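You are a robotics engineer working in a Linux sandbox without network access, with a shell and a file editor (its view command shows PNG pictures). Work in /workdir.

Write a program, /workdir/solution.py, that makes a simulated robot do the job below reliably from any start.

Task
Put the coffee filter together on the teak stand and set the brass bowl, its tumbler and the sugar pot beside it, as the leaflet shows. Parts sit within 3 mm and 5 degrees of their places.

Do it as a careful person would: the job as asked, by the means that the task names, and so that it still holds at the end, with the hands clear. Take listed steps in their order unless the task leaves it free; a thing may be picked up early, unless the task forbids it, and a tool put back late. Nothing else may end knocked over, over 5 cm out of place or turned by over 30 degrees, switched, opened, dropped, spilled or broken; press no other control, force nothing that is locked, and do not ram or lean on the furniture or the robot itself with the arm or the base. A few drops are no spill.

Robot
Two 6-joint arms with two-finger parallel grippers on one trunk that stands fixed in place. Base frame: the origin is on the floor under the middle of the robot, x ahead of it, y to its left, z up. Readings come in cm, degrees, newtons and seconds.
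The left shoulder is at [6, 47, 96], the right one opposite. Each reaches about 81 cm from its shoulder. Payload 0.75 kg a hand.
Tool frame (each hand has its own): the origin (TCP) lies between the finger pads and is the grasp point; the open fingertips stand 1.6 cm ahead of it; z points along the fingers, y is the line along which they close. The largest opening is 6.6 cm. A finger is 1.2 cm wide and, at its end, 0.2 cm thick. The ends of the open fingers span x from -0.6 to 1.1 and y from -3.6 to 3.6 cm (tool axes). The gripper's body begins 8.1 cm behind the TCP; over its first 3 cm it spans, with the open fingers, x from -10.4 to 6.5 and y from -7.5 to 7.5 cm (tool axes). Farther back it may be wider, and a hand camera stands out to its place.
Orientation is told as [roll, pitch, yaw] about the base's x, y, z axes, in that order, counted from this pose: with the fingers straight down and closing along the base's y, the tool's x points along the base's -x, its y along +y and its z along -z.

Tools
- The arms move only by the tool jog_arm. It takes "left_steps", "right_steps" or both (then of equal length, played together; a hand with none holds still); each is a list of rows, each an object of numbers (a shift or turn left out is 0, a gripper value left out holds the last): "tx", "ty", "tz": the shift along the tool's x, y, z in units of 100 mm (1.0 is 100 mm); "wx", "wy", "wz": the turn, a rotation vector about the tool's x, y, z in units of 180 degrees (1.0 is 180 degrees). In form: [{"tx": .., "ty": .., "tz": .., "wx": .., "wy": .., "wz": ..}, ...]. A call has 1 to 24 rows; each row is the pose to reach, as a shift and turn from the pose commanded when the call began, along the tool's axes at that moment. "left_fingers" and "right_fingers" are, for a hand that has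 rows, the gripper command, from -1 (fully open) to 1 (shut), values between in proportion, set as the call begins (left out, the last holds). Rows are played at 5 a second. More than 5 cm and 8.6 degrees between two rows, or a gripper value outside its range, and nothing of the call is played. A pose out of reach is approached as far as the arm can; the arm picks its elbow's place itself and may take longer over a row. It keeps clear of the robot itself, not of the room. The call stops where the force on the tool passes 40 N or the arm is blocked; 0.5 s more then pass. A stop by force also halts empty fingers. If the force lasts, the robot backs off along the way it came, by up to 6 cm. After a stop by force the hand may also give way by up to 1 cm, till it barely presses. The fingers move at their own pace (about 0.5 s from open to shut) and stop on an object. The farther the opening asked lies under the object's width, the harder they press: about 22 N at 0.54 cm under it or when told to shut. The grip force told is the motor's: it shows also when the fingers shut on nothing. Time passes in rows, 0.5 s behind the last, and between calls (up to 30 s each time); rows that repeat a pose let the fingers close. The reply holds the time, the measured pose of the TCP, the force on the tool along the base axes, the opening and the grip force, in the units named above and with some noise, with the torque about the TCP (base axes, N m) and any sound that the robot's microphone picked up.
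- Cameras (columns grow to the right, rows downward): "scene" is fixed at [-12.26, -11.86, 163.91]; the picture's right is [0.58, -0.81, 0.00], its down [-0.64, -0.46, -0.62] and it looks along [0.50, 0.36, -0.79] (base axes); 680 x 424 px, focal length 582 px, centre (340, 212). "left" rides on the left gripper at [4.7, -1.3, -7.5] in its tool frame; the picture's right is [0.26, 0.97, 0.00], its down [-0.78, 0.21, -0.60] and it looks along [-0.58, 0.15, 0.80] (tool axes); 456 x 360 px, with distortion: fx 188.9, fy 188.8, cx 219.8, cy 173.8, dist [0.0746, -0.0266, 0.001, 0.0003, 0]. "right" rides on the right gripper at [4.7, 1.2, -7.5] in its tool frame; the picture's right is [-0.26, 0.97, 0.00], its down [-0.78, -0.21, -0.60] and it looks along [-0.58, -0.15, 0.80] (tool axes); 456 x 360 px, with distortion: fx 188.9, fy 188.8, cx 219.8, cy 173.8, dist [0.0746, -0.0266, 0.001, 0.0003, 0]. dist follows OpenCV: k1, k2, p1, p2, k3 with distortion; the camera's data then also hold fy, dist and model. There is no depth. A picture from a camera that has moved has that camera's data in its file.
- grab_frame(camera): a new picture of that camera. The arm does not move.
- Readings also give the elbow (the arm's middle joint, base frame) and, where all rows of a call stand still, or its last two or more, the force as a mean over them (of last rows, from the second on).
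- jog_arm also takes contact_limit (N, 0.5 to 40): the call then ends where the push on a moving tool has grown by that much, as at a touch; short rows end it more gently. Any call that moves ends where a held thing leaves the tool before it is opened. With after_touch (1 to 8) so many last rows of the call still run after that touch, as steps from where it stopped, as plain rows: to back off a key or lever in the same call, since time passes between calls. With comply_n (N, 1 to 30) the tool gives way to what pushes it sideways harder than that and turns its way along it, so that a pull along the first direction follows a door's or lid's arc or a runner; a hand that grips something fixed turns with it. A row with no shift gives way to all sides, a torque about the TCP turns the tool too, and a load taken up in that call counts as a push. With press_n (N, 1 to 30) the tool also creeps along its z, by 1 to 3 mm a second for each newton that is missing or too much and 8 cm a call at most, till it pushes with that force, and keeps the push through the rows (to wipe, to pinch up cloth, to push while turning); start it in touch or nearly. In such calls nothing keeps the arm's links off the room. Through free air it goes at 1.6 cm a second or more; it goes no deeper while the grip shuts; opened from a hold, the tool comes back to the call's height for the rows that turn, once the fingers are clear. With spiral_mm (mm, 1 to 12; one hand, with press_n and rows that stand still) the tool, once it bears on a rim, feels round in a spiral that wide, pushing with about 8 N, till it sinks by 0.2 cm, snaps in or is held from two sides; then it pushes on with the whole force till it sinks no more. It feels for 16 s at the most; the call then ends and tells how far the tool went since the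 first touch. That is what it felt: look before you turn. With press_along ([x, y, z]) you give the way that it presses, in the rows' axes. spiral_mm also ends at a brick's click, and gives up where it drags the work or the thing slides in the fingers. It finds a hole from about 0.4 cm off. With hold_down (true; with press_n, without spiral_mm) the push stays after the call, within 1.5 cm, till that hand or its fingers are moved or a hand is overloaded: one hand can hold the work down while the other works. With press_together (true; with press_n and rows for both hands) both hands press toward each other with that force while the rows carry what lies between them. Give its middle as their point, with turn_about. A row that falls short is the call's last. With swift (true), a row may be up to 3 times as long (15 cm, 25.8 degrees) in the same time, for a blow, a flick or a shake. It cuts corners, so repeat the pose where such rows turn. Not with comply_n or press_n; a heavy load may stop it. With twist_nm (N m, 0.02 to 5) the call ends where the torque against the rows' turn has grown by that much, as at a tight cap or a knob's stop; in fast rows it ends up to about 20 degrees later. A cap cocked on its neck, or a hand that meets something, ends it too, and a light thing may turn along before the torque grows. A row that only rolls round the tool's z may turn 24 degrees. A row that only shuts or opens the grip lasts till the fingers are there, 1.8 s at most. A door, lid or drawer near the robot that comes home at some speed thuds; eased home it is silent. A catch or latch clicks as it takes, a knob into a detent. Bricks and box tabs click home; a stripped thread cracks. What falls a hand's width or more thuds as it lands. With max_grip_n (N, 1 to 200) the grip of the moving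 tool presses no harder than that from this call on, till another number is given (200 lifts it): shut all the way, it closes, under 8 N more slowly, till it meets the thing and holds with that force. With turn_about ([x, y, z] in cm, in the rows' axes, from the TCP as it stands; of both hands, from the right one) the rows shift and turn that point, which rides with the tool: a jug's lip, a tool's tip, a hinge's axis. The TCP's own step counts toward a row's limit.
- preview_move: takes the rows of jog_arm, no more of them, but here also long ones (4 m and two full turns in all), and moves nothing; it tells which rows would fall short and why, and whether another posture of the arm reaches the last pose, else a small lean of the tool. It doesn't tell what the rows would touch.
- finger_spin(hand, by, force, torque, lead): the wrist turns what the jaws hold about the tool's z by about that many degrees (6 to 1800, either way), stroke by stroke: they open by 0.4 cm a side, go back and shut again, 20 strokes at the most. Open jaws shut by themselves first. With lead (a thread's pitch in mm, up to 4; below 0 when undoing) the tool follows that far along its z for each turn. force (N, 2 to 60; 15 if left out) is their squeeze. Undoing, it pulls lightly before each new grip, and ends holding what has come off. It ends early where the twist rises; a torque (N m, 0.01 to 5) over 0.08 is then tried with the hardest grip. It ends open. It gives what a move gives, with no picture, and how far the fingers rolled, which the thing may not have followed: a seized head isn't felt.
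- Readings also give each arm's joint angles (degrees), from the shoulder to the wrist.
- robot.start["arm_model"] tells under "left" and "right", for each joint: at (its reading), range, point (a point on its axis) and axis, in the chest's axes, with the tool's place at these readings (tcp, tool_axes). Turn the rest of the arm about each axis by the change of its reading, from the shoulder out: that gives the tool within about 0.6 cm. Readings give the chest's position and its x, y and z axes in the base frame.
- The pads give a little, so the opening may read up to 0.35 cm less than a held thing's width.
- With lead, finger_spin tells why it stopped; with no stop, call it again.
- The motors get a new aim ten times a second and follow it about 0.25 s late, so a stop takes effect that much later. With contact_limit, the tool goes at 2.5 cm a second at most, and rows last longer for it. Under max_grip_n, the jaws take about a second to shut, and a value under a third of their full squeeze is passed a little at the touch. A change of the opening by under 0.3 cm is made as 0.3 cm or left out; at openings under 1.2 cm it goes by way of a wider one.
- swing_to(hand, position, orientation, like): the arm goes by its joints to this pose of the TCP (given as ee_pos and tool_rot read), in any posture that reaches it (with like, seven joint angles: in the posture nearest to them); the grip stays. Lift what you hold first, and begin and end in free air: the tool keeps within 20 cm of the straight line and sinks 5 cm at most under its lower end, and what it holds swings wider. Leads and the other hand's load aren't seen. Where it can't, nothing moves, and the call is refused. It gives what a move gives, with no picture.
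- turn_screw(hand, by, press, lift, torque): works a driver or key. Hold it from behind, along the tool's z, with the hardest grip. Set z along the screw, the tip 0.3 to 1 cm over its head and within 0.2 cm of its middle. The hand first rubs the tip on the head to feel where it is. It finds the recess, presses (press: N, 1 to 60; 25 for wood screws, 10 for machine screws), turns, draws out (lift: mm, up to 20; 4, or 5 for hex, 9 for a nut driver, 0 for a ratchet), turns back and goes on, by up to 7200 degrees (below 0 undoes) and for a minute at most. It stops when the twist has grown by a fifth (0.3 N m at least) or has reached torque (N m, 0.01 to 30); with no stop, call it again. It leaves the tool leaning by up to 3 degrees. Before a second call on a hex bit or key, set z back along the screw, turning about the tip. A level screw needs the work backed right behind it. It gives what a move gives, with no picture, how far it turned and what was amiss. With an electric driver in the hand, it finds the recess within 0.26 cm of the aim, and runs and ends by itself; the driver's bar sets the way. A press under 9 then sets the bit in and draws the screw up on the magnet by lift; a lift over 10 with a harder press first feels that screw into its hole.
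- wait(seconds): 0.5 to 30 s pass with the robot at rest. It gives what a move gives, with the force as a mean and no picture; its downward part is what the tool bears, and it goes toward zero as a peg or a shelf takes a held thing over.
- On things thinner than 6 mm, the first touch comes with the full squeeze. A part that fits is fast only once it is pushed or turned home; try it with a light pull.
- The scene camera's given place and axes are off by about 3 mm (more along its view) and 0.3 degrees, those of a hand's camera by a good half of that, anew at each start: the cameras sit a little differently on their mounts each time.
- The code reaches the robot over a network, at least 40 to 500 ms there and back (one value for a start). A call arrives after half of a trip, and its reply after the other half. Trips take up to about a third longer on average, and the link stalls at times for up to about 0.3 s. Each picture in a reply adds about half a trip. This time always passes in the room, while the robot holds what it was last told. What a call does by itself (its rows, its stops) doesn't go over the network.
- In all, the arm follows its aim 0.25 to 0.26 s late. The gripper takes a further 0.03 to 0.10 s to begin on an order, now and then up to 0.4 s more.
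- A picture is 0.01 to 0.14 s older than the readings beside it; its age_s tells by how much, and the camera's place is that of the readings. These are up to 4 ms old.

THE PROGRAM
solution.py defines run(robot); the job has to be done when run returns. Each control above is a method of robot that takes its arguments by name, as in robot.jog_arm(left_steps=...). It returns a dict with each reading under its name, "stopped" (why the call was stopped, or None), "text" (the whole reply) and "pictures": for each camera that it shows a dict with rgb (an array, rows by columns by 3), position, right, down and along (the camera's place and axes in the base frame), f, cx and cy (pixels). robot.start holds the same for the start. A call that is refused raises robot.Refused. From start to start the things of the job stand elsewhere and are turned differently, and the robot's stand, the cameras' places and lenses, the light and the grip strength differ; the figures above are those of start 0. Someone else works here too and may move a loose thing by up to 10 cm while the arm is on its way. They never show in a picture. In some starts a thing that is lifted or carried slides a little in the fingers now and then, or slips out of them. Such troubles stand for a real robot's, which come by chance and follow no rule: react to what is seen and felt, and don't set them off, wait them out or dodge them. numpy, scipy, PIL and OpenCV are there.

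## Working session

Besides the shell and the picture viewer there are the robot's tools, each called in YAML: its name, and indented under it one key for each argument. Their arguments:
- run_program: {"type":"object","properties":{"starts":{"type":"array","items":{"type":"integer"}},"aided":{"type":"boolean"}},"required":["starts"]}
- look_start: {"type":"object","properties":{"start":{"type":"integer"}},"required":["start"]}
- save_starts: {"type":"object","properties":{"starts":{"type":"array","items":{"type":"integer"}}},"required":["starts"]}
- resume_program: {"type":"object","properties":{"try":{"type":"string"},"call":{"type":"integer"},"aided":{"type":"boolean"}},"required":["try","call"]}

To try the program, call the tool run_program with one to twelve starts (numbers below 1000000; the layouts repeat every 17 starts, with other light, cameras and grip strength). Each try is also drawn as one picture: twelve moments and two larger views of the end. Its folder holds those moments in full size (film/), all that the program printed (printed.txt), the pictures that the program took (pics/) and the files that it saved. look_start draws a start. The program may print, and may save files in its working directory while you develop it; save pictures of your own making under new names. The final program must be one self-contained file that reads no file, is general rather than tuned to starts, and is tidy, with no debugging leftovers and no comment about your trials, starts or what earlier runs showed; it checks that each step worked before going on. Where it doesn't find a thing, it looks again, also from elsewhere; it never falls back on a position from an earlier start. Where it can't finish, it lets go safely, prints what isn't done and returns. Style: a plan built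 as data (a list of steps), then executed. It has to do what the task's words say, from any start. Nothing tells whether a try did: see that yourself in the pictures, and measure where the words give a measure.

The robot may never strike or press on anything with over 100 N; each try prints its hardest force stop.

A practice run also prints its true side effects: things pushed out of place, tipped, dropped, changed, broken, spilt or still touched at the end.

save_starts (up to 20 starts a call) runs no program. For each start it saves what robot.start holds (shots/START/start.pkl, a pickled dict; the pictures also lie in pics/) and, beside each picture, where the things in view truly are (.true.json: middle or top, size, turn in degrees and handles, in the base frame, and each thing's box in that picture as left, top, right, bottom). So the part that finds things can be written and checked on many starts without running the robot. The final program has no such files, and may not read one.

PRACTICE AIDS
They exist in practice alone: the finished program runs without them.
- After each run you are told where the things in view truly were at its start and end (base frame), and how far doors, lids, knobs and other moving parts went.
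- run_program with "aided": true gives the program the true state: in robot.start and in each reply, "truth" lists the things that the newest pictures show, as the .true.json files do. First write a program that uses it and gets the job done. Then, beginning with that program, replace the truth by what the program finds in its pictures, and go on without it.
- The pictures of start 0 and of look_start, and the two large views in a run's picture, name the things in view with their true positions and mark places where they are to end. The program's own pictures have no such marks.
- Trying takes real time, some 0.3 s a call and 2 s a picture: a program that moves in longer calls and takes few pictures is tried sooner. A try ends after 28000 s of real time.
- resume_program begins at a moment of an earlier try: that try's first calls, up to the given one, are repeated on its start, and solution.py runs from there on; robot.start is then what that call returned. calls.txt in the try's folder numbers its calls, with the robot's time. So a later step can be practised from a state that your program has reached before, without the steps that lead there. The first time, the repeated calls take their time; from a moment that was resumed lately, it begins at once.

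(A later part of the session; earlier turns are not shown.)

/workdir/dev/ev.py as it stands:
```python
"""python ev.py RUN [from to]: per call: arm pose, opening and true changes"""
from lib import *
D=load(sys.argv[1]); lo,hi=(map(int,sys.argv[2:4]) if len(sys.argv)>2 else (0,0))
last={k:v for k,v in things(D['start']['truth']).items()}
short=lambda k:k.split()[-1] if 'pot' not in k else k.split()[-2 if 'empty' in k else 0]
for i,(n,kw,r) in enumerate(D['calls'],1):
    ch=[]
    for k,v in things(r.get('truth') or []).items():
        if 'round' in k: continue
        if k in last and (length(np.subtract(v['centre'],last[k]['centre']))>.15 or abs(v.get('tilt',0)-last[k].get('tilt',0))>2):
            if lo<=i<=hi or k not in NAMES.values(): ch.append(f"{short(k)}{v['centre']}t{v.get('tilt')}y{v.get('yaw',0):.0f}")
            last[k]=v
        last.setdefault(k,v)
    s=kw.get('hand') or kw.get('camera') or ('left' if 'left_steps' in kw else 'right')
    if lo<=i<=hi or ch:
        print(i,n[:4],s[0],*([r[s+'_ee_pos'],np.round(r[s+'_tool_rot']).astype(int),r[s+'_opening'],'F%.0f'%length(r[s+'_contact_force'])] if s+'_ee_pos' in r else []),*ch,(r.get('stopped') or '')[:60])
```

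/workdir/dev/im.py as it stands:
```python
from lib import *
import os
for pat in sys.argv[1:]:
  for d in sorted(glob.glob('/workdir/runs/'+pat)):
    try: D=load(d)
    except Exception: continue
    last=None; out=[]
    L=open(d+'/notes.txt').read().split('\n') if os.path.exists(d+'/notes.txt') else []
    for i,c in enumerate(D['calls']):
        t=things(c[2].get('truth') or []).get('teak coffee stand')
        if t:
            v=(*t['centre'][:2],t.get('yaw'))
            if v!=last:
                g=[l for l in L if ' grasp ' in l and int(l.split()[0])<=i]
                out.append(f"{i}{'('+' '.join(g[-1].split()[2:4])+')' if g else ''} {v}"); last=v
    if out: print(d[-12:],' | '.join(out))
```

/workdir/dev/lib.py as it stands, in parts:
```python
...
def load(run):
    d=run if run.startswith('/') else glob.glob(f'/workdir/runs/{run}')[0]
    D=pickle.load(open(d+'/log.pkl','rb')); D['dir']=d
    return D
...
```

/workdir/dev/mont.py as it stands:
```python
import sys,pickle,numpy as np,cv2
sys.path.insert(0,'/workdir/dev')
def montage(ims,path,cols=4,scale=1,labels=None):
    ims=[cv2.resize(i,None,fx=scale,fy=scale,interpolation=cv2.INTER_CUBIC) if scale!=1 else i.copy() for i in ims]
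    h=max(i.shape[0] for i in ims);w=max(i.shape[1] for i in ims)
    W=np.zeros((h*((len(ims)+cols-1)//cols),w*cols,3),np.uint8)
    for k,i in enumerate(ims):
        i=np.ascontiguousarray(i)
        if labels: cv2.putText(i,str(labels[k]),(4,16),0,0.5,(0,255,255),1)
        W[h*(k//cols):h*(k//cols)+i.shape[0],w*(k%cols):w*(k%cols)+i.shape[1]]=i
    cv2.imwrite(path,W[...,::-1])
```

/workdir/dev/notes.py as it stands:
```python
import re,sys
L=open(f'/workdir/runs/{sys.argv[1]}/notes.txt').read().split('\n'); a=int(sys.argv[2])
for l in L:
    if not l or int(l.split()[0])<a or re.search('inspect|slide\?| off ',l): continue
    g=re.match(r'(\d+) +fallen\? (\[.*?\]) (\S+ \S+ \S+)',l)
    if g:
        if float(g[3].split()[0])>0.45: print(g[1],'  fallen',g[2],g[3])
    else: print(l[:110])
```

run_program:
  starts: [261,262,226,229,232,241]
  aided: true

```text
start 261: the program ran to its end; ended at 1057 s after 324 calls; force stops 0; side effects: none; picture: runs/041_start261/film.png
truly, at the start (base frame, cm): empty lower pot middle [44.5, 20.8, 79.0], turned -90.0 degrees; upper coffee pot middle [34.1, 20.3, 79.6], turned -86.0 degrees; coffee plunger middle [32.4, 11.0, 78.0], turned -99.0 degrees; filter lid middle [31.8, 1.2, 77.3], turned -98.0 degrees; brass bowl middle [45.2, -18.3, 78.0], turned -90.0 degrees; brass tumbler middle [31.7, -8.8, 79.7], turned -87.0 degrees; sugar pot middle [31.2, -20.6, 78.1], turned -76.0 degrees; cucumber round middle [35.8, -29.3, 77.5], turned 52.0 degrees; tomato round middle [43.2, -33.0, 77.6], turned 134.0 degrees; small steel dip bowl middle [56.2, -15.0, 77.8], turned 90.0 degrees; tomato ketchup bottle flip lid middle [57.5, 5.0, 96.0], turned to -0.0 degrees (shut 0.0, open 150.0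); cucumber round middle [35.8, -36.8, 77.5], turned 115.0 degrees; teak coffee stand middle [45.5, 2.3, 76.9], turned -90.0 degrees; tomato round middle [43.2, -40.5, 77.6], turned 6.0 degrees; pale wooden board middle [39.5, -40.5, 76.6], turned -90.0 degrees; tomato ketchup bottle middle [57.5, 5.0, 85.8], turned 82.0 degrees
truly, at the end (base frame, cm): empty lower pot middle [45.4, 11.9, 80.0], turned -124.0 degrees; upper coffee pot middle [4.9, 22.1, 7.4], turned 170.0 degrees; coffee plunger middle [32.4, 11.0, 78.0], turned -99.0 degrees; filter lid middle [31.8, 1.2, 77.3], turned -98.0 degrees; brass bowl middle [45.2, -18.3, 78.0], turned -90.0 degrees; brass tumbler middle [31.7, -8.8, 79.7], turned -87.0 degrees; sugar pot middle [31.2, -20.6, 78.1], turned -76.0 degrees; leaflet middle [42.1, 49.9, 89.3], turned -82.0 degrees; cucumber round middle [35.8, -44.2, 77.5], turned -11.0 degrees; cucumber round middle [35.8, -36.8, 77.5], turned 115.0 degrees; cucumber round middle [35.8, -51.8, 77.5], turned 139.0 degrees; cucumber round middle [35.8, -29.3, 77.5], turned 52.0 degrees; pale wooden board middle [39.5, -40.5, 76.6], turned -90.0 degrees; tomato round middle [43.2, -40.5, 77.6], turned 6.0 degrees; tomato round middle [43.2, -48.0, 77.6], turned -83.0 degrees; tomato round middle [43.2, -33.0, 77.6], turned 134.0 degrees
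truly, parts that move: tomato ketchup bottle flip lid turns from 0 (shut) to 150 (open) degrees: -0 at the start, -0 to -0 on the way, -0 at the end; dial turns from 0 (shut) to 355 (open) degrees: 0 at the start, 0 to 0 on the way, 0 at the end; lunch box lid turns from 0 (shut) to 105 (open) degrees: -0 at the start, -0 to -0 on the way, -0 at the end
DROP 67 upper pot [-11.   18.   14.7] -> [-39.3  20.6 -68.6] 90
Setback: the upper pot has slipped out
Setback: the upper pot is not to be seen
Setback: the upper pot is not to be seen
Setback: the upper pot is not to be seen
Setback: the upper pot is not to be seen
Setback: the upper pot is not to be seen
Setback: the upper pot is not to be seen
Setback: the upper pot is not to be seen
Not done: upper pot, plunger, lid, brass bowl, brass tumbler, sugar pot

start 262: the program ran to its end; ended at 985 s after 277 calls; force stops 0; side effects: cf lower is still touched; picture: runs/041_start262/film.png
truly, at the start (base frame, cm): empty lower pot middle [43.3, 22.5, 79.0], turned -170.0 degrees; upper coffee pot middle [34.0, 20.8, 79.6], turned -90.0 degrees; coffee plunger middle [33.0, 13.3, 78.0], turned -4.0 degrees; filter lid middle [33.6, 3.7, 77.3], turned -83.0 degrees; brass bowl middle [45.7, -18.2, 78.0], turned -93.0 degrees; brass tumbler middle [34.5, -7.3, 79.7], turned -82.0 degrees; sugar pot middle [32.7, -15.9, 78.1], turned 88.0 degrees; cucumber round middle [35.8, -29.3, 77.5], turned 52.0 degrees; tomato round middle [43.2, -33.0, 77.6], turned 134.0 degrees; tomato ketchup bottle flip lid middle [57.5, 5.0, 96.0], turned to -0.0 degrees (shut 0.0, open 150.0); teak coffee stand middle [45.5, 2.3, 76.9], turned -90.0 degrees; cucumber round middle [35.8, -36.8, 77.5], turned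 115.0 degrees; small steel dip bowl middle [56.2, -15.0, 77.8], turned 90.0 degrees; tomato ketchup bottle middle [57.5, 5.0, 85.8], turned 82.0 degrees; pale wooden board middle [39.5, -40.5, 76.6], turned -90.0 degrees; tomato round middle [43.2, -40.5, 77.6], turned 6.0 degrees
truly, at the end (base frame, cm): empty lower pot middle [23.5, 41.8, 106.3], turned 169.0 degrees; upper coffee pot middle [34.0, 20.8, 79.6], turned -90.0 degrees; coffee plunger middle [33.0, 13.3, 78.0], turned -4.0 degrees; filter lid middle [33.6, 3.7, 77.3], turned -83.0 degrees; brass bowl middle [45.7, -18.2, 78.0], turned -93.0 degrees; brass tumbler middle [34.5, -7.3, 79.7], turned -82.0 degrees; sugar pot middle [32.7, -15.9, 78.1], turned 88.0 degrees; leaflet middle [39.4, 48.5, 89.3], turned -90.0 degrees; cucumber round middle [35.8, -44.2, 77.5], turned -11.0 degrees; cucumber round middle [35.8, -36.8, 77.5], turned 115.0 degrees; cucumber round middle [35.8, -51.8, 77.5], turned 139.0 degrees; pale wooden board middle [39.5, -40.5, 76.6], turned -90.0 degrees; cucumber round middle [35.8, -29.3, 77.5], turned 52.0 degrees; tomato round middle [43.2, -40.5, 77.6], turned 6.0 degrees; tomato round middle [43.2, -48.0, 77.6], turned -83.0 degrees; tomato round middle [43.2, -33.0, 77.6], turned 134.0 degrees
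truly, parts that move: tomato ketchup bottle flip lid turns from 0 (shut) to 150 (open) degrees: -0 at the start, -0 to -0 on the way, -0 at the end; dial turns from 0 (shut) to 355 (open) degrees: 0 at the start, 0 to 0 on the way, 0 at the end; lunch box lid turns from 0 (shut) to 105 (open) degrees: -0 at the start, -0 to -0 on the way, -0 at the end
Setback: the left arm was stopped: stopped in row 7 (left hand): the held thing left the tool; the commanded pose is now the measured one
Setback: the lower pot is not to be seen
Setback: the lower pot is not to be seen
Setback: the lower pot is not to be seen
Setback: the lower pot is not to be seen
Setback: the lower pot is not to be seen
Setback: the lower pot is not to be seen
Setback: the lower pot is not to be seen
Not done: lower pot, upper pot, plunger, lid, brass bowl, brass tumbler, sugar pot

start 226: the program ran to its end; ended at 621 s after 400 calls; force stops 0; side effects: none; picture: runs/041_start226/film.png
truly, at the start (base frame, cm): empty lower pot middle [48.9, 36.2, 79.0], turned -89.0 degrees; upper coffee pot middle [38.3, 35.9, 79.6], turned 3.0 degrees; coffee plunger middle [36.5, 26.5, 78.0], turned 169.0 degrees; filter lid middle [36.4, 18.7, 77.3], turned -93.0 degrees; brass bowl middle [50.0, -2.7, 78.0], turned -90.0 degrees; brass tumbler middle [36.7, 7.1, 79.7], turned -77.0 degrees; sugar pot middle [37.4, -2.6, 78.1], turned -17.0 degrees; cucumber round middle [40.8, -14.3, 77.5], turned 52.0 degrees; cucumber round middle [40.8, -21.8, 77.5], turned 115.0 degrees; tomato round middle [48.2, -18.0, 77.6], turned 134.0 degrees; tomato ketchup bottle flip lid middle [62.5, 20.0, 96.0], turned to -0.0 degrees (shut 0.0, open 150.0); dial middle [61.0, 33.0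, 80.8], turned to 0.0 degrees (shut 0.0, open 355.0); pale wooden board middle [44.5, -25.5, 76.6], turned -90.0 degrees; tomato round middle [48.2, -25.5, 77.6], turned 6.0 degrees; cucumber round middle [40.8, -29.2, 77.5], turned -11.0 degrees; kitchen timer middle [61.0, 33.0, 77.7], turned 90.0 degrees
truly, at the end (base frame, cm): empty lower pot middle [50.4, 26.9, 80.0], turned -122.0 degrees; upper coffee pot middle [50.4, 27.0, 85.6], turned -74.0 degrees; filter lid middle [50.4, 27.0, 89.6], turned -77.0 degrees; brass bowl middle [50.5, 17.2, 79.0], turned -11.0 degrees; brass tumbler middle [50.5, 17.2, 81.1], turned -100.0 degrees; sugar pot middle [50.6, 7.6, 79.1], turned 35.0 degrees; cucumber round middle [40.8, -36.8, 77.5], turned 139.0 degrees; cucumber round middle [40.8, -29.2, 77.5], turned -11.0 degrees; tomato round middle [48.2, -33.0, 77.6], turned -83.0 degrees; leaflet middle [46.9, 65.0, 89.3], turned -83.0 degrees; cucumber round middle [40.8, -21.8, 77.5], turned 115.0 degrees; pale wooden board middle [44.5, -25.5, 76.6], turned -90.0 degrees; tomato round middle [48.2, -25.5, 77.6], turned 6.0 degrees
truly, parts that move: tomato ketchup bottle flip lid turns from 0 (shut) to 150 (open) degrees: -0 at the start, -0 to -0 on the way, -0 at the end; dial turns from 0 (shut) to 355 (open) degrees: 0 at the start, 0 to 0 on the way, 0 at the end; lunch box lid turns from 0 (shut) to 105 (open) degrees: -0 at the start, -0 to -0 on the way, -0 at the end
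DROP 71 upper pot [-12.6  17.2  13.3] -> [-14.8  15.4   3.6] 0
Setback: the upper pot has slipped out
Setback: the upper pot is not where it was
Setback: the upper pot does not sit right
DROP 336 sugar pot [ -9.8 -17.8   4.9] -> [-10.6 -17.1   2.1] 0
Setback: the sugar pot has slipped out
All parts are in their places.

start 229: the program ran to its end; ended at 2123 s after 626 calls; force stops 5, the hardest at 62 N; side effects: cf upper on the floor; picture: runs/041_start229/film.png
truly, at the start (base frame, cm): empty lower pot middle [47.1, 31.8, 79.0], turned -94.0 degrees; upper coffee pot middle [34.0, 30.8, 79.6], turned -90.0 degrees; coffee plunger middle [30.5, 22.8, 78.0], turned -33.0 degrees; filter lid middle [33.4, 11.4, 77.3], turned -71.0 degrees; brass bowl middle [45.0, -7.7, 78.0], turned -90.0 degrees; brass tumbler middle [33.8, 0.8, 79.7], turned -84.0 degrees; sugar pot middle [34.7, -7.8, 78.1], turned -156.0 degrees; cucumber round middle [35.8, -19.3, 77.5], turned 52.0 degrees; tomato ketchup bottle flip lid middle [57.5, 15.0, 96.0], turned to -0.0 degrees (shut 0.0, open 150.0); tomato round middle [43.2, -23.0, 77.6], turned 134.0 degrees; cucumber round middle [35.8, -26.8, 77.5], turned 115.0 degrees; small steel dip bowl middle [56.2, -5.0, 77.8], turned 90.0 degrees; teak coffee stand middle [45.5, 12.3, 76.9], turned -90.0 degrees; dial middle [56.0, 28.0, 80.8], turned to 0.0 degrees (shut 0.0, open 355.0); leaflet middle [39.4, 58.5, 89.3], turned -90.0 degrees; tomato ketchup bottle middle [57.5, 15.0, 85.8], turned 82.0 degrees
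truly, at the end (base frame, cm): empty lower pot middle [45.5, 21.7, 80.0], turned 177.0 degrees; coffee plunger middle [30.5, 22.9, 78.0], turned -34.0 degrees; filter lid middle [33.4, 11.4, 77.3], turned -71.0 degrees; brass bowl middle [45.0, -7.7, 78.0], turned -90.0 degrees; brass tumbler middle [33.8, 0.8, 79.7], turned -84.0 degrees; sugar pot middle [34.7, -7.8, 78.1], turned -156.0 degrees; cucumber round middle [35.8, -41.8, 77.5], turned 139.0 degrees; cucumber round middle [35.8, -34.2, 77.5], turned -11.0 degrees; leaflet middle [41.6, 60.1, 89.3], turned -84.0 degrees; tomato round middle [43.2, -38.0, 77.6], turned -83.0 degrees; cucumber round middle [35.8, -26.8, 77.5], turned 115.0 degrees; pale wooden board middle [39.5, -30.5, 76.6], turned -90.0 degrees; tomato round middle [43.2, -30.5, 77.6], turned 6.0 degrees; cucumber round middle [35.8, -19.3, 77.5], turned 52.0 degrees; tomato round middle [43.2, -23.0, 77.6], turned 134.0 degrees; tomato ketchup bottle flip lid middle [57.5, 15.0, 96.0], turned to -0.0 degrees (shut 0.0, open 150.0)
truly, parts that move: tomato ketchup bottle flip lid turns from 0 (shut) to 150 (open) degrees: -0 at the start, -0 to -0 on the way, -0 at the end; dial turns from 0 (shut) to 355 (open) degrees: 0 at the start, 0 to 0 on the way, 0 at the end; lunch box lid turns from 0 (shut) to 105 (open) degrees: -0 at the start, -0 to -0 on the way, -0 at the end; sandwich press switch turns from -7 (shut) to 7 (open) degrees: -7 at the start, -7 to -7 on the way, -7 at the end
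DROP 37 lower pot [ 0.2 15.6  6.8] -> [ 3.5 20.1  2.9] 90
Setback: the lower pot has slipped out
Setback: the left arm was stopped: stopped in row 22 (left hand): the force on the tool passed its limit at 60 N (the readings are from after the stop); the commanded pose is now the measured one
Setback: the left arm was stopped: stopped in row 22 (left hand): the force on the tool passed its limit at 62 N (the readings are from after the stop); the commanded pose is now the measured one
Setback: the left arm was stopped: stopped in row 22 (left hand): the force on the tool passed its limit at 49 N (the readings are from after the stop); the commanded pose is now the measured one
Setback: the left arm was stopped: stopped in row 23 (left hand): the force on the tool passed its limit at 56 N (the readings are from after the stop); the commanded pose is now the measured one
Setback: the left arm was stopped: stopped in row 21 (left hand): the force on the tool passed its limit at 40 N (the readings are from after the stop); the commanded pose is now the measured one
Setback: the lower pot had to be stood up
DROP 369 upper pot [-11.9  16.9  15.1] -> [-48.1  19.5 -73.1] 90
Setback: the upper pot has slipped out
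Setback: the upper pot is not to be seen
Setback: the upper pot is not to be seen
Setback: the upper pot is not to be seen
Setback: the upper pot is not to be seen
Setback: the upper pot is not to be seen
Setback: the upper pot is not to be seen
Setback: the upper pot is not to be seen
Not done: upper pot, plunger, lid, brass bowl, brass tumbler, sugar pot

start 232: the program ran to its end; ended at 868 s after 416 calls; force stops 0; side effects: none; picture: runs/041_start232/film.png
truly, at the start (base frame, cm): empty lower pot middle [54.1, 21.4, 79.0], turned -89.0 degrees; upper coffee pot middle [44.0, 20.8, 79.6], turned -90.0 degrees; coffee plunger middle [42.0, 10.6, 78.0], turned -98.0 degrees; filter lid middle [44.2, 2.6, 77.3], turned -94.0 degrees; brass bowl middle [55.0, -17.7, 78.0], turned -90.0 degrees; brass tumbler middle [44.3, -5.9, 79.7], turned -85.0 degrees; sugar pot middle [45.0, -16.3, 78.1], turned -171.0 degrees; cucumber round middle [45.8, -29.3, 77.5], turned 52.0 degrees; teak coffee stand middle [55.5, 2.3, 76.9], turned -90.0 degrees; cucumber round middle [45.8, -36.8, 77.5], turned 115.0 degrees; tomato round middle [53.2, -33.0, 77.6], turned 134.0 degrees; tomato ketchup bottle flip lid middle [67.5, 5.0, 96.0], turned to -0.0 degrees (shut 0.0, open 150.0); small steel dip bowl middle [66.2, -15.0, 77.8], turned 90.0 degrees; pale wooden board middle [49.5, -40.5, 76.6], turned -90.0 degrees; tomato ketchup bottle middle [67.5, 5.0, 85.8], turned 82.0 degrees; cucumber round middle [45.8, -44.2, 77.5], turned -11.0 degrees
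truly, at the end (base frame, cm): empty lower pot middle [55.5, 11.6, 80.0], turned -134.0 degrees; upper coffee pot middle [55.5, 11.6, 85.6], turned -118.0 degrees; filter lid middle [55.5, 11.5, 89.6], turned -109.0 degrees; brass bowl middle [55.6, 1.8, 79.0], turned -94.0 degrees; brass tumbler middle [55.6, 2.0, 81.1], turned -59.0 degrees; sugar pot middle [55.5, -7.6, 79.1], turned -84.0 degrees; leaflet middle [48.6, 50.1, 89.3], turned -92.0 degrees; cucumber round middle [45.8, -44.2, 77.5], turned -11.0 degrees; cucumber round middle [45.8, -36.8, 77.5], turned 115.0 degrees; cucumber round middle [45.8, -51.8, 77.5], turned 139.0 degrees; cucumber round middle [45.8, -29.3, 77.5], turned 52.0 degrees; pale wooden board middle [49.5, -40.5, 76.6], turned -90.0 degrees; tomato round middle [53.2, -40.5, 77.6], turned 6.0 degrees; tomato round middle [53.2, -48.0, 77.6], turned -83.0 degrees; tomato round middle [53.2, -33.0, 77.6], turned 134.0 degrees
truly, parts that move: tomato ketchup bottle flip lid turns from 0 (shut) to 150 (open) degrees: -0 at the start, -0 to -0 on the way, -0 at the end; dial turns from 0 (shut) to 355 (open) degrees: 0 at the start, 0 to 0 on the way, 0 at the end; lunch box lid turns from 0 (shut) to 105 (open) degrees: -0 at the start, -0 to -0 on the way, -0 at the end
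DROP 69 upper pot [-12.5  17.9   8.7] -> [-17.2  15.1   3.6] 0
Setback: the upper pot has slipped out
Setback: the lid is not where it was
DROP 334 sugar pot [ -7.4 -16.    6. ] -> [ -5.9 -16.5   2.9] 26
Setback: the sugar pot has slipped out
All parts are in their places.

start 241: the program ran to its end; ended at 809 s after 397 calls; force stops 0; side effects: none; picture: runs/041_start241/film.png
truly, at the start (base frame, cm): empty lower pot middle [50.2, 36.7, 79.0], turned -81.0 degrees; upper coffee pot middle [39.0, 35.8, 79.6], turned -90.0 degrees; coffee plunger middle [36.8, 25.9, 78.0], turned -170.0 degrees; filter lid middle [39.0, 18.1, 77.3], turned -90.0 degrees; brass bowl middle [50.0, -2.7, 78.0], turned -90.0 degrees; brass tumbler middle [37.0, 9.7, 79.7], turned -80.0 degrees; sugar pot middle [39.4, 0.4, 78.1], turned 96.0 degrees; cucumber round middle [40.8, -14.3, 77.5], turned 52.0 degrees; cucumber round middle [40.8, -21.8, 77.5], turned 115.0 degrees; tomato round middle [48.2, -18.0, 77.6], turned 134.0 degrees; tomato ketchup bottle flip lid middle [62.5, 20.0, 96.0], turned to -0.0 degrees (shut 0.0, open 150.0); pale wooden board middle [44.5, -25.5, 76.6], turned -90.0 degrees; tomato round middle [48.2, -25.5, 77.6], turned 6.0 degrees; teak coffee stand middle [50.5, 17.3, 76.9], turned -90.0 degrees; small steel dip bowl middle [61.2, 0.0, 77.8], turned 90.0 degrees; cucumber round middle [40.8, -29.2, 77.5], turned -11.0 degrees
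truly, at the end (base frame, cm): empty lower pot middle [50.5, 26.9, 80.0], turned -116.0 degrees; upper coffee pot middle [50.5, 26.9, 85.6], turned -114.0 degrees; filter lid middle [50.5, 27.0, 89.6], turned -75.0 degrees; brass bowl middle [50.5, 17.2, 79.0], turned -12.0 degrees; brass tumbler middle [50.5, 17.3, 81.1], turned -102.0 degrees; sugar pot middle [50.4, 7.7, 79.1], turned -154.0 degrees; cucumber round middle [40.8, -36.8, 77.5], turned 139.0 degrees; leaflet middle [47.9, 64.7, 89.3], turned -80.0 degrees; tomato round middle [48.2, -33.0, 77.6], turned -83.0 degrees; cucumber round middle [40.8, -21.8, 77.5], turned 115.0 degrees; pale wooden board middle [44.5, -25.5, 76.6], turned -90.0 degrees; tomato round middle [48.2, -25.5, 77.6], turned 6.0 degrees
truly, parts that move: tomato ketchup bottle flip lid turns from 0 (shut) to 150 (open) degrees: -0 at the start, -0 to -0 on the way, -0 at the end; dial turns from 0 (shut) to 355 (open) degrees: 0 at the start, 0 to 0 on the way, 0 at the end; lunch box lid turns from 0 (shut) to 105 (open) degrees: -0 at the start, -0 to -0 on the way, -0 at the end
DROP 67 upper pot [-12.4  19.   11.1] -> [-16.   15.9   3.6] 0
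Setback: the upper pot has slipped out
DROP 285 sugar pot [-11.1 -15.7   4.6] -> [-11.6 -15.    2.1] 0
Setback: the sugar pot has slipped out
Setback: the sugar pot is not seen in the hand
All parts are in their places.
```

```bash
cd /workdir && python dev/notes.py 041_start229 36 2>/dev/null | cut -c1-200 | head -60; python dev/ev.py 041_start229 70 78 | cut -c1-220 | head -40
```

```text
38 SETBACK the lower pot has slipped out
74 survey 10 ['lower pot']
74   fallen [50.67 34.67 76.  ] 0.67 t89 h31
76 ends 1.7 0.9 [ 0.22  0.15  0.    0.01  0.06  0.02 -0.    0.    0.    0.    0.  ]
76 grasp lower pot 29.48 left 3.0 [  49.29   33.49   78.79   -7.6    11.41 -150.12]
79 SETBACK the left arm was stopped: stopped in row 22 (left hand): the force on the tool passed its limit at 
116 survey 10 ['lower pot']
116   fallen [50.67 34.67 76.  ] 0.67 t89 h31
118 ends 1.59 0.92 [ 0.2   0.19  0.    0.01  0.07  0.01 -0.    0.    0.    0.    0.03]
118 grasp lower pot 30.12 left 3.0 [  49.29   33.57   78.77   -7.57   11.36 -150.47]
121 SETBACK the left arm was stopped: stopped in row 22 (left hand): the force on the tool passed its limit at
158 survey 10 ['lower pot']
158   fallen [50.67 34.67 76.  ] 0.65 t91 h-149
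160 ends 0.84 1.78 [-0.22  0.    0.   -0.   -0.07 -0.02  0.    0.    0.    0.   -0.02]
160 grasp lower pot 29.94 left 3.0 [  49.24   33.59   78.79   -8.96   11.39 -150.07]
163 SETBACK the left arm was stopped: stopped in row 22 (left hand): the force on the tool passed its limit at
200 survey 10 ['lower pot']
200   fallen [50.67 35.   76.  ] 0.67 t91 h-149
202 ends 0.82 1.76 [-0.23 -0.16  0.   -0.   -0.08 -0.02  0.    0.    0.    0.   -0.06]
202 grasp lower pot 30.27 left 3.0 [  49.22   33.63   78.79   -8.96   11.18 -150.81]
205 SETBACK the left arm was stopped: stopped in row 23 (left hand): the force on the tool passed its limit at
242 survey 10 ['lower pot']
242   fallen [50.33 34.67 76.  ] 0.67 t89 h31
244 ends 1.63 0.86 [ 0.22  0.14  0.    0.01  0.07  0.03 -0.    0.    0.    0.    0.03]
244 grasp lower pot 30.33 left 3.0 [  49.17   33.64   78.83   -7.85   10.58 -150.56]
247 SETBACK the left arm was stopped: stopped in row 21 (left hand): the force on the tool passed its limit at
284 survey 10 ['lower pot']
284   fallen [50.33 34.67 76.  ] 0.65 t90 h-149
286 ends 0.84 1.76 [-0.2  -0.12  0.   -0.01 -0.05 -0.02 -0.    0.    0.    0.   -0.05]
286 grasp lower pot 31.57 left 3.0 [  49.14   33.65   78.87   -8.41    9.88 -150.07]
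289 sight lower pot 0.5872585 [47.21 32.29 78.79] 89.13 0.42
291 sight lower pot 0.5967294 [47.11 32.3  78.89] 90.3 0.14
297 load lower 0.49/108 teak  0.55/64 [46.99 32.36 80.53] 90.49 [-2.83  0.03 -0.2 ] 5.63
302 aside [  48.7    33.13   80.39   -0.7    50.   -140.14] 49.73
305 SETBACK the lower pot had to be stood up
322 survey 4 []
322   fallen [45.   30.33 76.  ] 0.70 t2 h-119
322 grasp lower pot 0.74 left 3.4 [ 45.15  30.28  79.66   0.02 -16.69  59.99]
325 sight lower pot 0.620032 [45.11 29.87 75.99] 1.66 0.33
327 sight lower pot 0.60632277 [45.08 29.85 76.07] 1.69 0.09
335 load lower 0.58/173 teak  0.46/50 [45.25 30.01 77.87] 0.21 [0.86 0.05 3.36] 5.68
344 load lower 0.63/173 teak  0.62/76 [45.64 22.73 78.95] 0.33 [0.88 0.07 3.37] 5.66
346 load lower 0.65/173 teak  0.60/70 [45.69 22.72 78.21] 0.04 [0.89 0.07 3.36] 5.66
349 load lower 0.57/173 teak  0.62/71 [45.87 22.76 76.95] 0.51 [0.76 0.1  3.43] 5.66
349 seat [0. 0. 0.]
352 sight lower pot 0.624845 [46.07 22.77 76.85] 2.76 0.23
352 grasp upper pot 0.79 left 4.6 [ 34.2   32.17  80.7   -0.   -20.    40.  ]
354 sight upper pot 0.72310185 [34.29 31.66 76.01] 0.0 0.45
356 sight upper pot 0.6791032 [34.29 31.64 76.01] 0.0 0.01
363 load upper 0.55/142 teak  0.69/38 [34.38 31.67 78.01] 0.37 [1.79 0.03 4.28] 5.71
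370 SETBACK the upper pot has slipped out
408 survey 10 ['upper pot']
408 SETBACK the upper pot is not to be seen
444 survey 10 ['upper pot']
444 SETBACK the upper pot is not to be seen
480 survey 10 ['upper pot']
480 SETBACK the upper pot is not to be seen
516 survey 10 ['upper pot']
516 SETBACK the upper pot is not to be seen
552 survey 10 ['upper pot']
70 jog_ r [24.35, -28.28, 109.5] [-2  0  0] 6.6 F10 
71 jog_ r [24.1, -43.34, 109.88] [-1  0 -1] 6.6 F7 
72 jog_ l [24.16, 26.68, 109.93] [1 1 4] 6.59 F9 
73 jog_ l [28.19, 25.87, 104.17] [ 1 11  3] 6.59 F4 
74 grab l 
75 jog_ l [36.96, 28.76, 91.91] [ -2 -45  36] 6.59 F4 
76 grab l 
77 jog_ l [43.1, 30.69, 98.08] [ -6 -13 -64] 6.59 F9 
78 jog_ l [49.27, 33.21, 94.46] [  -6   15 -146] 6.59 F10 stopped in row 22 (left hand): the force on the tool passed 
365 jog_ l [34.4, 30.6, 92.11] [ 2 26 44] 5.71 F7 leaflet[41.5, 60.0, 89.3]t0y-84 
```

View /workdir/runs/041_start229/film.png

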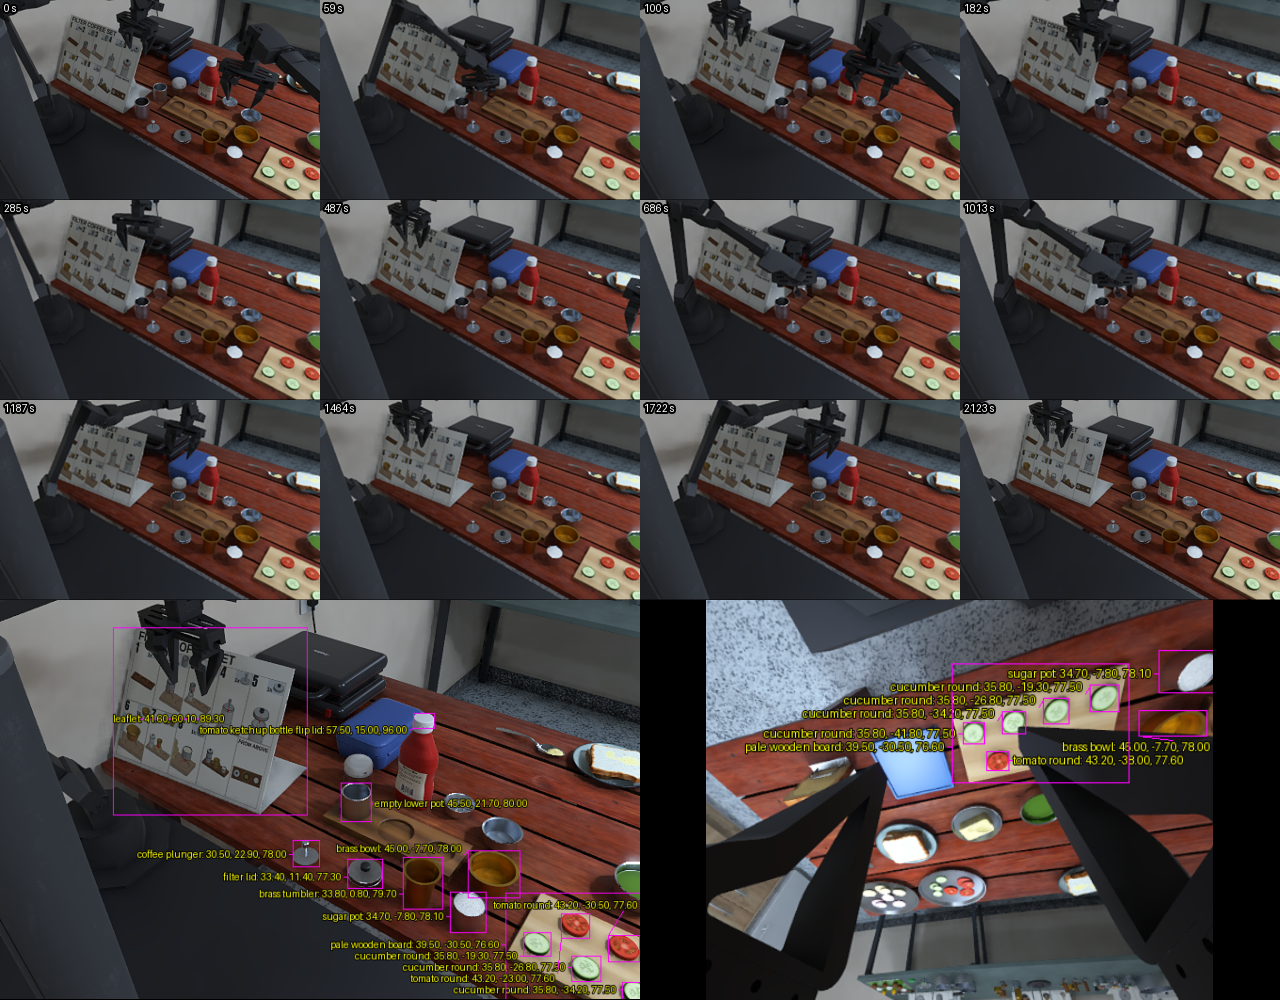

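```bash
cd /workdir && cat > dev/iw.py <<'E'
from lib import *
D=load('041_start229')
for i in (77,78,79,120,162,204,246,287,288,290,293,294,296,300,302,303):
    n,kw,r=D['calls'][i-1]
    if 'left_joint angles' in r: print(i,n,r['left_ee_pos'],r['left_tool_rot'],r['left_joint angles'],r['left_contact_force'],r['left_wrist_torque'],r['left_elbow'])
print(D['start']['arm_model']['left'])
print(D['calls'][77][2]['text'])
E
python dev/iw.py
```

```text
77 jog_arm [43.1, 30.69, 98.08] [-6.5, -13.4, -64.5] [16.8, 7.4, 0.0, 97.2, 15.0, 71.8, -52.9] [-9.2, 1.5, -1.2] [-0.07, 0.02, 0.1] [15.38, 44.19, 125.0]
78 jog_arm [49.27, 33.21, 94.46] [-6.1, 14.6, -146.4] [24.5, 19.3, 0.0, 87.5, -16.6, 71.4, -116.1] [-8.3, 4.3, -1.9] [0.06, -0.08, -0.12] [20.11, 40.59, 122.3]
79 swing_to [49.19, 33.17, 94.26] [-6.3, 14.3, -146.6] [24.5, 19.5, 0.0, 87.5, -16.4, 71.4, -116.3] [-1.9, 0.4, 3.4] [0.22, 0.16, 0.04] [20.2, 40.51, 122.3]
120 jog_arm [49.19, 33.15, 94.43] [-5.9, 14.2, -146.4] [24.4, 19.2, 0.0, 87.6, -16.1, 71.3, -116.4] [-7.3, 2.8, -1.2] [0.04, -0.07, 0.01] [20.09, 40.61, 122.4]
162 jog_arm [49.34, 33.11, 94.28] [-7.3, 14.2, -146.6] [24.7, 20.3, 0.0, 86.4, -16.7, 72.8, -116.1] [-4.4, 1.8, -1.0] [0.01, -0.11, -0.04] [20.5, 40.3, 122.1]
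204 jog_arm [49.78, 33.41, 92.8] [-7.8, 14.0, -147.3] [24.2, 21.9, 0.0, 86.8, -17.0, 71.1, -116.7] [0.2, 0.3, -4.3] [-0.13, 0.0, 0.13] [21.3, 40.21, 121.59]
246 jog_arm [48.58, 33.23, 94.01] [-8.1, 10.4, -146.9] [23.7, 20.6, 0.0, 85.9, -13.7, 75.1, -118.7] [-3.4, 2.0, -1.6] [0.1, -0.01, -0.06] [20.79, 40.5, 121.99]
287 jog_arm [43.29, 30.12, 98.07] [-6.6, -14.5, -61.4] [17.2, 7.2, 0.0, 97.8, 15.8, 69.9, -49.9] [-9.7, 0.7, -2.9] [-0.06, -0.04, 0.13] [15.19, 44.1, 124.98]
288 jog_arm [48.69, 33.12, 85.36] [-8.2, 9.4, -145.7] [23.5, 27.9, 0.0, 91.8, -13.9, 63.0, -115.0] [1.2, -0.7, 3.8] [0.0, 0.19, -0.04] [23.7, 39.29, 119.72]
290 jog_arm [48.99, 33.36, 84.13] [-8.7, 10.4, -145.1] [23.5, 29.5, 0.0, 91.9, -15.3, 61.5, -113.1] [1.3, -2.6, 3.6] [-0.03, 0.14, -0.01] [24.3, 38.99, 119.2]
293 jog_arm [49.05, 33.39, 84.15] [-8.1, 9.1, -145.0] [22.8, 29.6, 0.0, 91.4, -13.6, 61.8, -114.8] [-1.5, -0.4, -3.3] [0.14, 0.05, 0.08] [24.41, 39.28, 119.19]
294 jog_arm [49.1, 33.46, 79.21] [-8.5, 9.2, -145.2] [22.8, 35.1, 0.0, 92.9, -15.0, 55.4, -112.8] [-0.7, 1.3, 3.9] [0.0, 0.12, -0.03] [26.4, 38.4, 117.11]
296 jog_arm [49.1, 33.46, 80.99] [-8.5, 9.1, -145.5] [22.8, 33.0, 0.0, 92.5, -14.6, 57.7, -113.9] [3.6, -1.4, -6.0] [-0.01, -0.13, 0.02] [25.7, 38.71, 117.89]
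303 jog_arm [48.6, 33.38, 80.41] [3.1, 50.7, -132.6] [37.7, 34.7, 0.0, 109.2, -70.3, 54.5, -43.1] [-7.0, 6.3, 2.5] [-0.16, -0.05, -0.07] [23.4, 33.6, 117.3]
{'at': [28.61, -6.85, 0.0, 97.86, -0.05, 90.12, 28.49], 'range': [[-175.0, 175.0], [-104.0, 70.0], [0.0, 0.0], [2.0, 178.0], [-175.0, 175.0], [-105.0, 126.0], [-175.0, 175.0]], 'point': [[6.0, 47.0, -4.8], [6.0, 47.0, 0.0], [6.0, 47.0, 0.0], [8.05, 45.88, 30.5], [25.6, 36.31, 30.15], [34.38, 31.52, 29.97], [34.2, 31.62, 19.5]], 'axis': [[0.0, 0.0, -1.0], [0.4789, 0.8779, 0.0], [0.0, 0.0, 0.0], [0.4789, 0.8779, 0.0], [-0.8777, 0.4788, 0.0175], [0.4789, 0.8779, 0.0008], [0.0168, -0.0101, 0.9998]], 'slides': [False, False, False, False, False, False, False], 'tcp': [34.05, 31.72, 10.0], 'tool_axes': [[-0.9999, 0.0013, 0.016], [0.0014, 0.9999, 0.01], [-0.016, 0.0101, -0.9998]]}
clock: 226.7
left_ee_pos: [49.27, 33.21, 94.46]
left_tool_rot: [-6.1, 14.6, -146.4]
left_contact_force: [-8.3, 4.3, -1.9]
left_wrist_torque: [0.06, -0.08, -0.12]
left_opening: 6.59
left_grip_force: 0.1
left_joint angles: [24.5, 19.3, 0.0, 87.5, -16.6, 71.4, -116.1]
left_elbow: [20.11, 40.59, 122.3]
right_ee_pos: [23.92, -43.5, 109.76]
right_tool_rot: [-1.4, 0.3, -0.8]
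right_contact_force: [1.1, 0.8, 1.2]
right_wrist_torque: [-0.01, -0.01, -0.11]
right_opening: 6.6
right_grip_force: 0.1
right_joint angles: [12.5, -32.4, 0.0, 112.4, -1.3, 100.7, 13.0]
right_elbow: [-4.81, -49.41, 124.51]
left joints allow a turn about the tool's z of: [50.0, -290.0]
chest position: [-0.0, -0.0, 95.99]
chest axes: [[1.0, 0.0, 0.0], [0.0, 1.0, 0.0], [0.0, 0.0, 1.0]]
stops so far: 1, the hardest at 60 N
stopped in row 22 (left hand): the force on the tool passed its limit at 60 N (the readings are from after the stop); the commanded pose is now the measured one
```

```bash
cd /workdir && python dev/notes.py 041_start262 25 2>/dev/null | cut -c1-200 | head -12; python dev/ev.py 041_start262 31 44 | cut -c1-220 | head -16;  python dev/ev.py 041_start232 1000 1000 | cut -c1-220 | head; python dev/im.py '041*' | cut -c1-400;  python dev/notes.py 041_start226 66 2>/dev/null | cut -c1-200 | head -32
```

```text
31 load lower 0.67/176 teak  0.64/15 [43.23 22.02 77.66] 0.55 [2.53 0.03 4.07] 5.62
35 SETBACK the left arm was stopped: stopped in row 7 (left hand): the held thing left the tool; the commanded
71 survey 8 ['lower pot', 'upper pot']
71 SETBACK the lower pot is not to be seen
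105 survey 8 ['lower pot', 'upper pot']
105 SETBACK the lower pot is not to be seen
139 survey 8 ['lower pot', 'upper pot']
139 SETBACK the lower pot is not to be seen
173 survey 8 ['lower pot', 'upper pot']
173 SETBACK the lower pot is not to be seen
207 survey 8 ['lower pot', 'upper pot']
207 SETBACK the lower pot is not to be seen
31 grab l 
32 jog_ l [43.87, 23.14, 83.75] [  3 -31  38] 5.62 F7 lower[43.3, 22.4, 81.9]t0y-170 
33 grab l 
34 jog_ l [44.71, 20.18, 84.02] [  2 -31  27] 0.0 F2 lower[44.0, 21.4, 79.0]t0y-174 stopped in row 7 (left hand): the held thing left the tool; 
35 swin l [44.54, 20.25, 83.64] [  3 -30  27] 0.0 F3 
36 jog_ l [44.57, 20.38, 83.53] [  3 -30  26] 4.79 F4 lower[44.4, 19.8, 79.0]t0y-163 
37 jog_ l [42.47, 19.4, 87.08] [  4 -30  26] 4.79 F7 lower[42.3, 18.9, 82.5]t0y-163 
38 jog_ l [44.78, 13.87, 101.28] [ 2  1 -1] 4.79 F19 lower[42.7, 13.5, 97.2]t29y167 
39 grab l 
40 jog_ l [25.17, 27.64, 109.89] [ 2  1 -2] 4.86 F9 lower[23.2, 27.3, 105.7]t26y167 
41 jog_ l [24.68, 42.41, 110.09] [ 1  1 -2] 4.86 F8 lower[23.0, 42.4, 105.8]t25y168 
42 jog_ r [24.94, -26.72, 109.86] [ 1 -1  0] 6.61 F9 
43 jog_ r [40.36, -13.0, 105.84] [1 9 0] 6.61 F16 
44 grab r 
65 jog_ l [43.98, 21.03, 85.49] [ 0 24 29] 5.63 F13 leaflet[49.8, 49.7, 89.3]t0y-89 
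70 jog_ l [44.25, 21.17, 90.77] [ 0 24 29] 0.0 F6 leaflet[49.2, 49.9, 89.3]t0y-90 
72 jog_ l [46.35, 22.25, 96.11] [ 0 24 29] 6.59 F16 leaflet[48.6, 50.1, 89.3]t0y-92 
403 jog_ r [55.57, -6.7, 79.64] [  2 -21  10] 6.27 F19 stand[55.6, 1.9, 76.9]t0y-90 
041_start226 1 (50.5, 17.3, -90.0)
041_start229 0 (45.5, 12.3, -90.0) | 332(lower pot) (45.5, 12.2, -90.0)
041_start232 0 (55.5, 2.3, -90.0) | 402(sugar pot) (55.6, 1.9, -90.0)
041_start241 0 (50.5, 17.3, -90.0)
041_start261 0 (45.5, 2.3, -90.0)
041_start262 0 (45.5, 2.3, -90.0)
72 SETBACK the upper pot has slipped out
92 survey 4 []
92   fallen [35.33 33.67 76.  ] 0.90 t1 h-72
92 grasp upper pot 0.56 left 4.6 [ 35.73  34.28  80.61   1.43 -15.29  29.39]
94 sight upper pot 0.11295588 [35.46 34.26 75.94] 1.41 0.0
94 SETBACK the upper pot is not where it was
114 survey 4 []
114   fallen [34.33 42.67 76.  ] 0.87 t1 h-121
114 grasp upper pot 20.58 left 5.8 [ 34.59  42.71  81.9   -0.24 -40.48  80.15]
117 sight upper pot 0.7468716 [34.52 42.43 75.98] 0.79 0.14
119 sight upper pot 0.6468288 [34.51 42.43 75.96] 0.69 0.03
126 load upper 0.49/142 teak  0.00/0 [34.66 42.41 77.86] 0.37 [3.92 0.02 4.52] 5.63
143 load upper 0.63/142 teak  0.00/0 lower 0.58/14 [50.35 27.55 85.95] 0.36 [ 3.96 -0.01  4.49] 5.63
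146 load upper 0.68/142 teak  0.53/12 lower 0.55/15 [50.12 27.63 83.23] 0.3 [ 3.99 -0.02  4.45] 5.63
153 load upper 0.68/142 teak  0.57/17 lower 0.45/50 [50.5  27.63 81.92] 0.17 [ 3.98 -0.01  4.47] 5.63
153 seat [0. 0. 0.]
156 load upper 0.69/142 teak  0.54/13 lower 0.49/19 [50.12 27.65 83.19] 0.41 [ 3.98 -0.02  4.46] 5.63
164 load upper 0.69/142 teak  0.57/16 lower 0.36/45 [50.31 27.71 81.9 ] 0.37 [ 3.98 -0.01  4.47] 5.63
164 seat [-0.1  -0.02  0.  ]
167 sight upper pot 0.74389416 [50.23 27.67 81.89] 0.25 0.09
167 SETBACK the upper pot does not sit right
169 grasp upper pot 0.51 left 4.6 [ 50.37  27.7   86.33  -0.63 -13.28  30.15]
171 sight upper pot 0.8287568 [50.02 27.54 81.99] 1.2 0.34
174 sight upper pot 0.8173174 [50.06 27.56 81.99] 0.72 0.05
174 grasp plunger 0.44 left 3.4 [ 36.14  27.02  79.96   0.   -15.    10.  ]
176 sight plunger 0.7713498 [36.38 27.13 76.  ] 0.0 0.4
178 sight plunger 0.7812075 [36.39 27.16 76.  ] 0.0 0.03
186 load plung 0.75/68 teak  0.00/0 [36.37 27.18 78.08] 0.83 [1.09 0.01 3.77] 1.23
197 load plung 0.74/69 teak  0.74/215 upper 0.76/67 [50.06 27.49 92.33] 0.1 [ 1.14 -0.01  3.71] 1.23
199 load plung 0.78/68 teak  0.73/211 upper 0.77/64 [50.28 27.53 89.6 ] 0.41 [ 1.12 -0.01  3.71] 1.23
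204 load plung 0.78/33 teak  0.69/194 upper 0.60/56 [50.25 27.62 85.13] 0.16 [ 1.17 -0.01  3.66] 1.23
204 seat [0. 0. 0.]
```

```bash
cd /workdir && python dev/notes.py 041_start232 334 2>/dev/null | cut -c1-200 | head -32; python dev/ev.py 041_start232 392 408 | cut -c1-220 | tail -18
```

```text
335 SETBACK the sugar pot has slipped out
360 survey 4 []
360   fallen [ 49.33 -14.67  76.  ] 0.89 t28 h-115
360 grasp sugar pot 1.7 right 2.8 [ 49.2  -14.09  79.58  15.79   3.77 -82.84]
366 sight sugar pot 0.63065714 [ 49.87 -12.69  77.03] 25.35 0.18
369 sight sugar pot 0.5869906 [ 50.08 -12.65  76.6 ] 27.39 0.48
377 load sugar 0.65/95 teak  0.70/43 [ 49.82 -12.78  78.83] 26.73 [ 1.24 -0.03  2.23] 5.06
392 load sugar 0.62/94 teak  0.64/60 [55.33 -7.08 78.86] 0.73 [ 1.24 -0.04  2.22] 5.06
394 load sugar 0.70/94 teak  0.66/56 [55.3  -7.22 78.01] 0.06 [ 1.23 -0.04  2.23] 5.06
402 load sugar 0.53/95 teak  0.61/50 [55.21 -7.03 76.99] 0.39 [ 1.26 -0.03  2.21] 5.06
402 seat [0. 0. 0.]
405 sight sugar pot 0.58885026 [55.25 -7.05 77.  ] 0.15 0.04
72 jog_ l [46.35, 22.25, 96.11] [ 0 24 29] 6.59 F16 leaflet[48.6, 50.1, 89.3]t0y-92 
392 grab r 
393 jog_ r [55.78, -7.1, 80.61] [  2 -21   9] 5.06 F20 sugar[55.5, -7.5, 80.1]t1y-83 
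394 grab r 
395 jog_ r [55.86, -7.0, 80.87] [  2 -21   9] 5.06 F15 sugar[55.6, -7.4, 80.4]t1y-84 
396 jog_ r [55.78, -7.01, 80.57] [  2 -21   9] 5.06 F16 sugar[55.5, -7.4, 80.1]t1y-83 
397 jog_ r [56.0, -6.84, 81.29] [  2 -21   9] 5.06 F3 sugar[55.7, -7.2, 80.8]t1y-84 
398 jog_ r [56.02, -6.89, 81.28] [  2 -21   9] 5.06 F4 
399 jog_ r [55.93, -6.85, 81.2] [  2 -21   9] 5.06 F15 
400 jog_ r [55.79, -6.86, 80.96] [  2 -21   9] 5.06 F11 sugar[55.5, -7.2, 80.5]t1y-83 
401 jog_ r [55.71, -6.9, 79.62] [  2 -21   9] 5.06 F20 sugar[55.4, -7.3, 79.1]t1y-83 
402 grab r 
403 jog_ r [55.57, -6.7, 79.64] [  2 -21  10] 6.27 F19 lower[55.5, 11.6, 80.0]t0y-134 upper[55.5, 11.6, 85.6]t0y-118 lid[55.5, 11.5, 89.6]t0y-109 bowl[55.6, 1.8, 79.0]t0y-94 tumbler[55.6, 2.0, 81.1]t0y-59 sugar[55.5, -7.
404 jog_ r [54.37, -7.15, 83.25] [  2 -21   9] 6.27 F17 
405 grab r 
406 jog_ r [46.78, -9.41, 101.04] [  1 -22   0] 6.56 F17 
407 grab r 
408 jog_ r [25.77, -28.44, 109.84] [ 1 -2  0] 6.56 F2 
```

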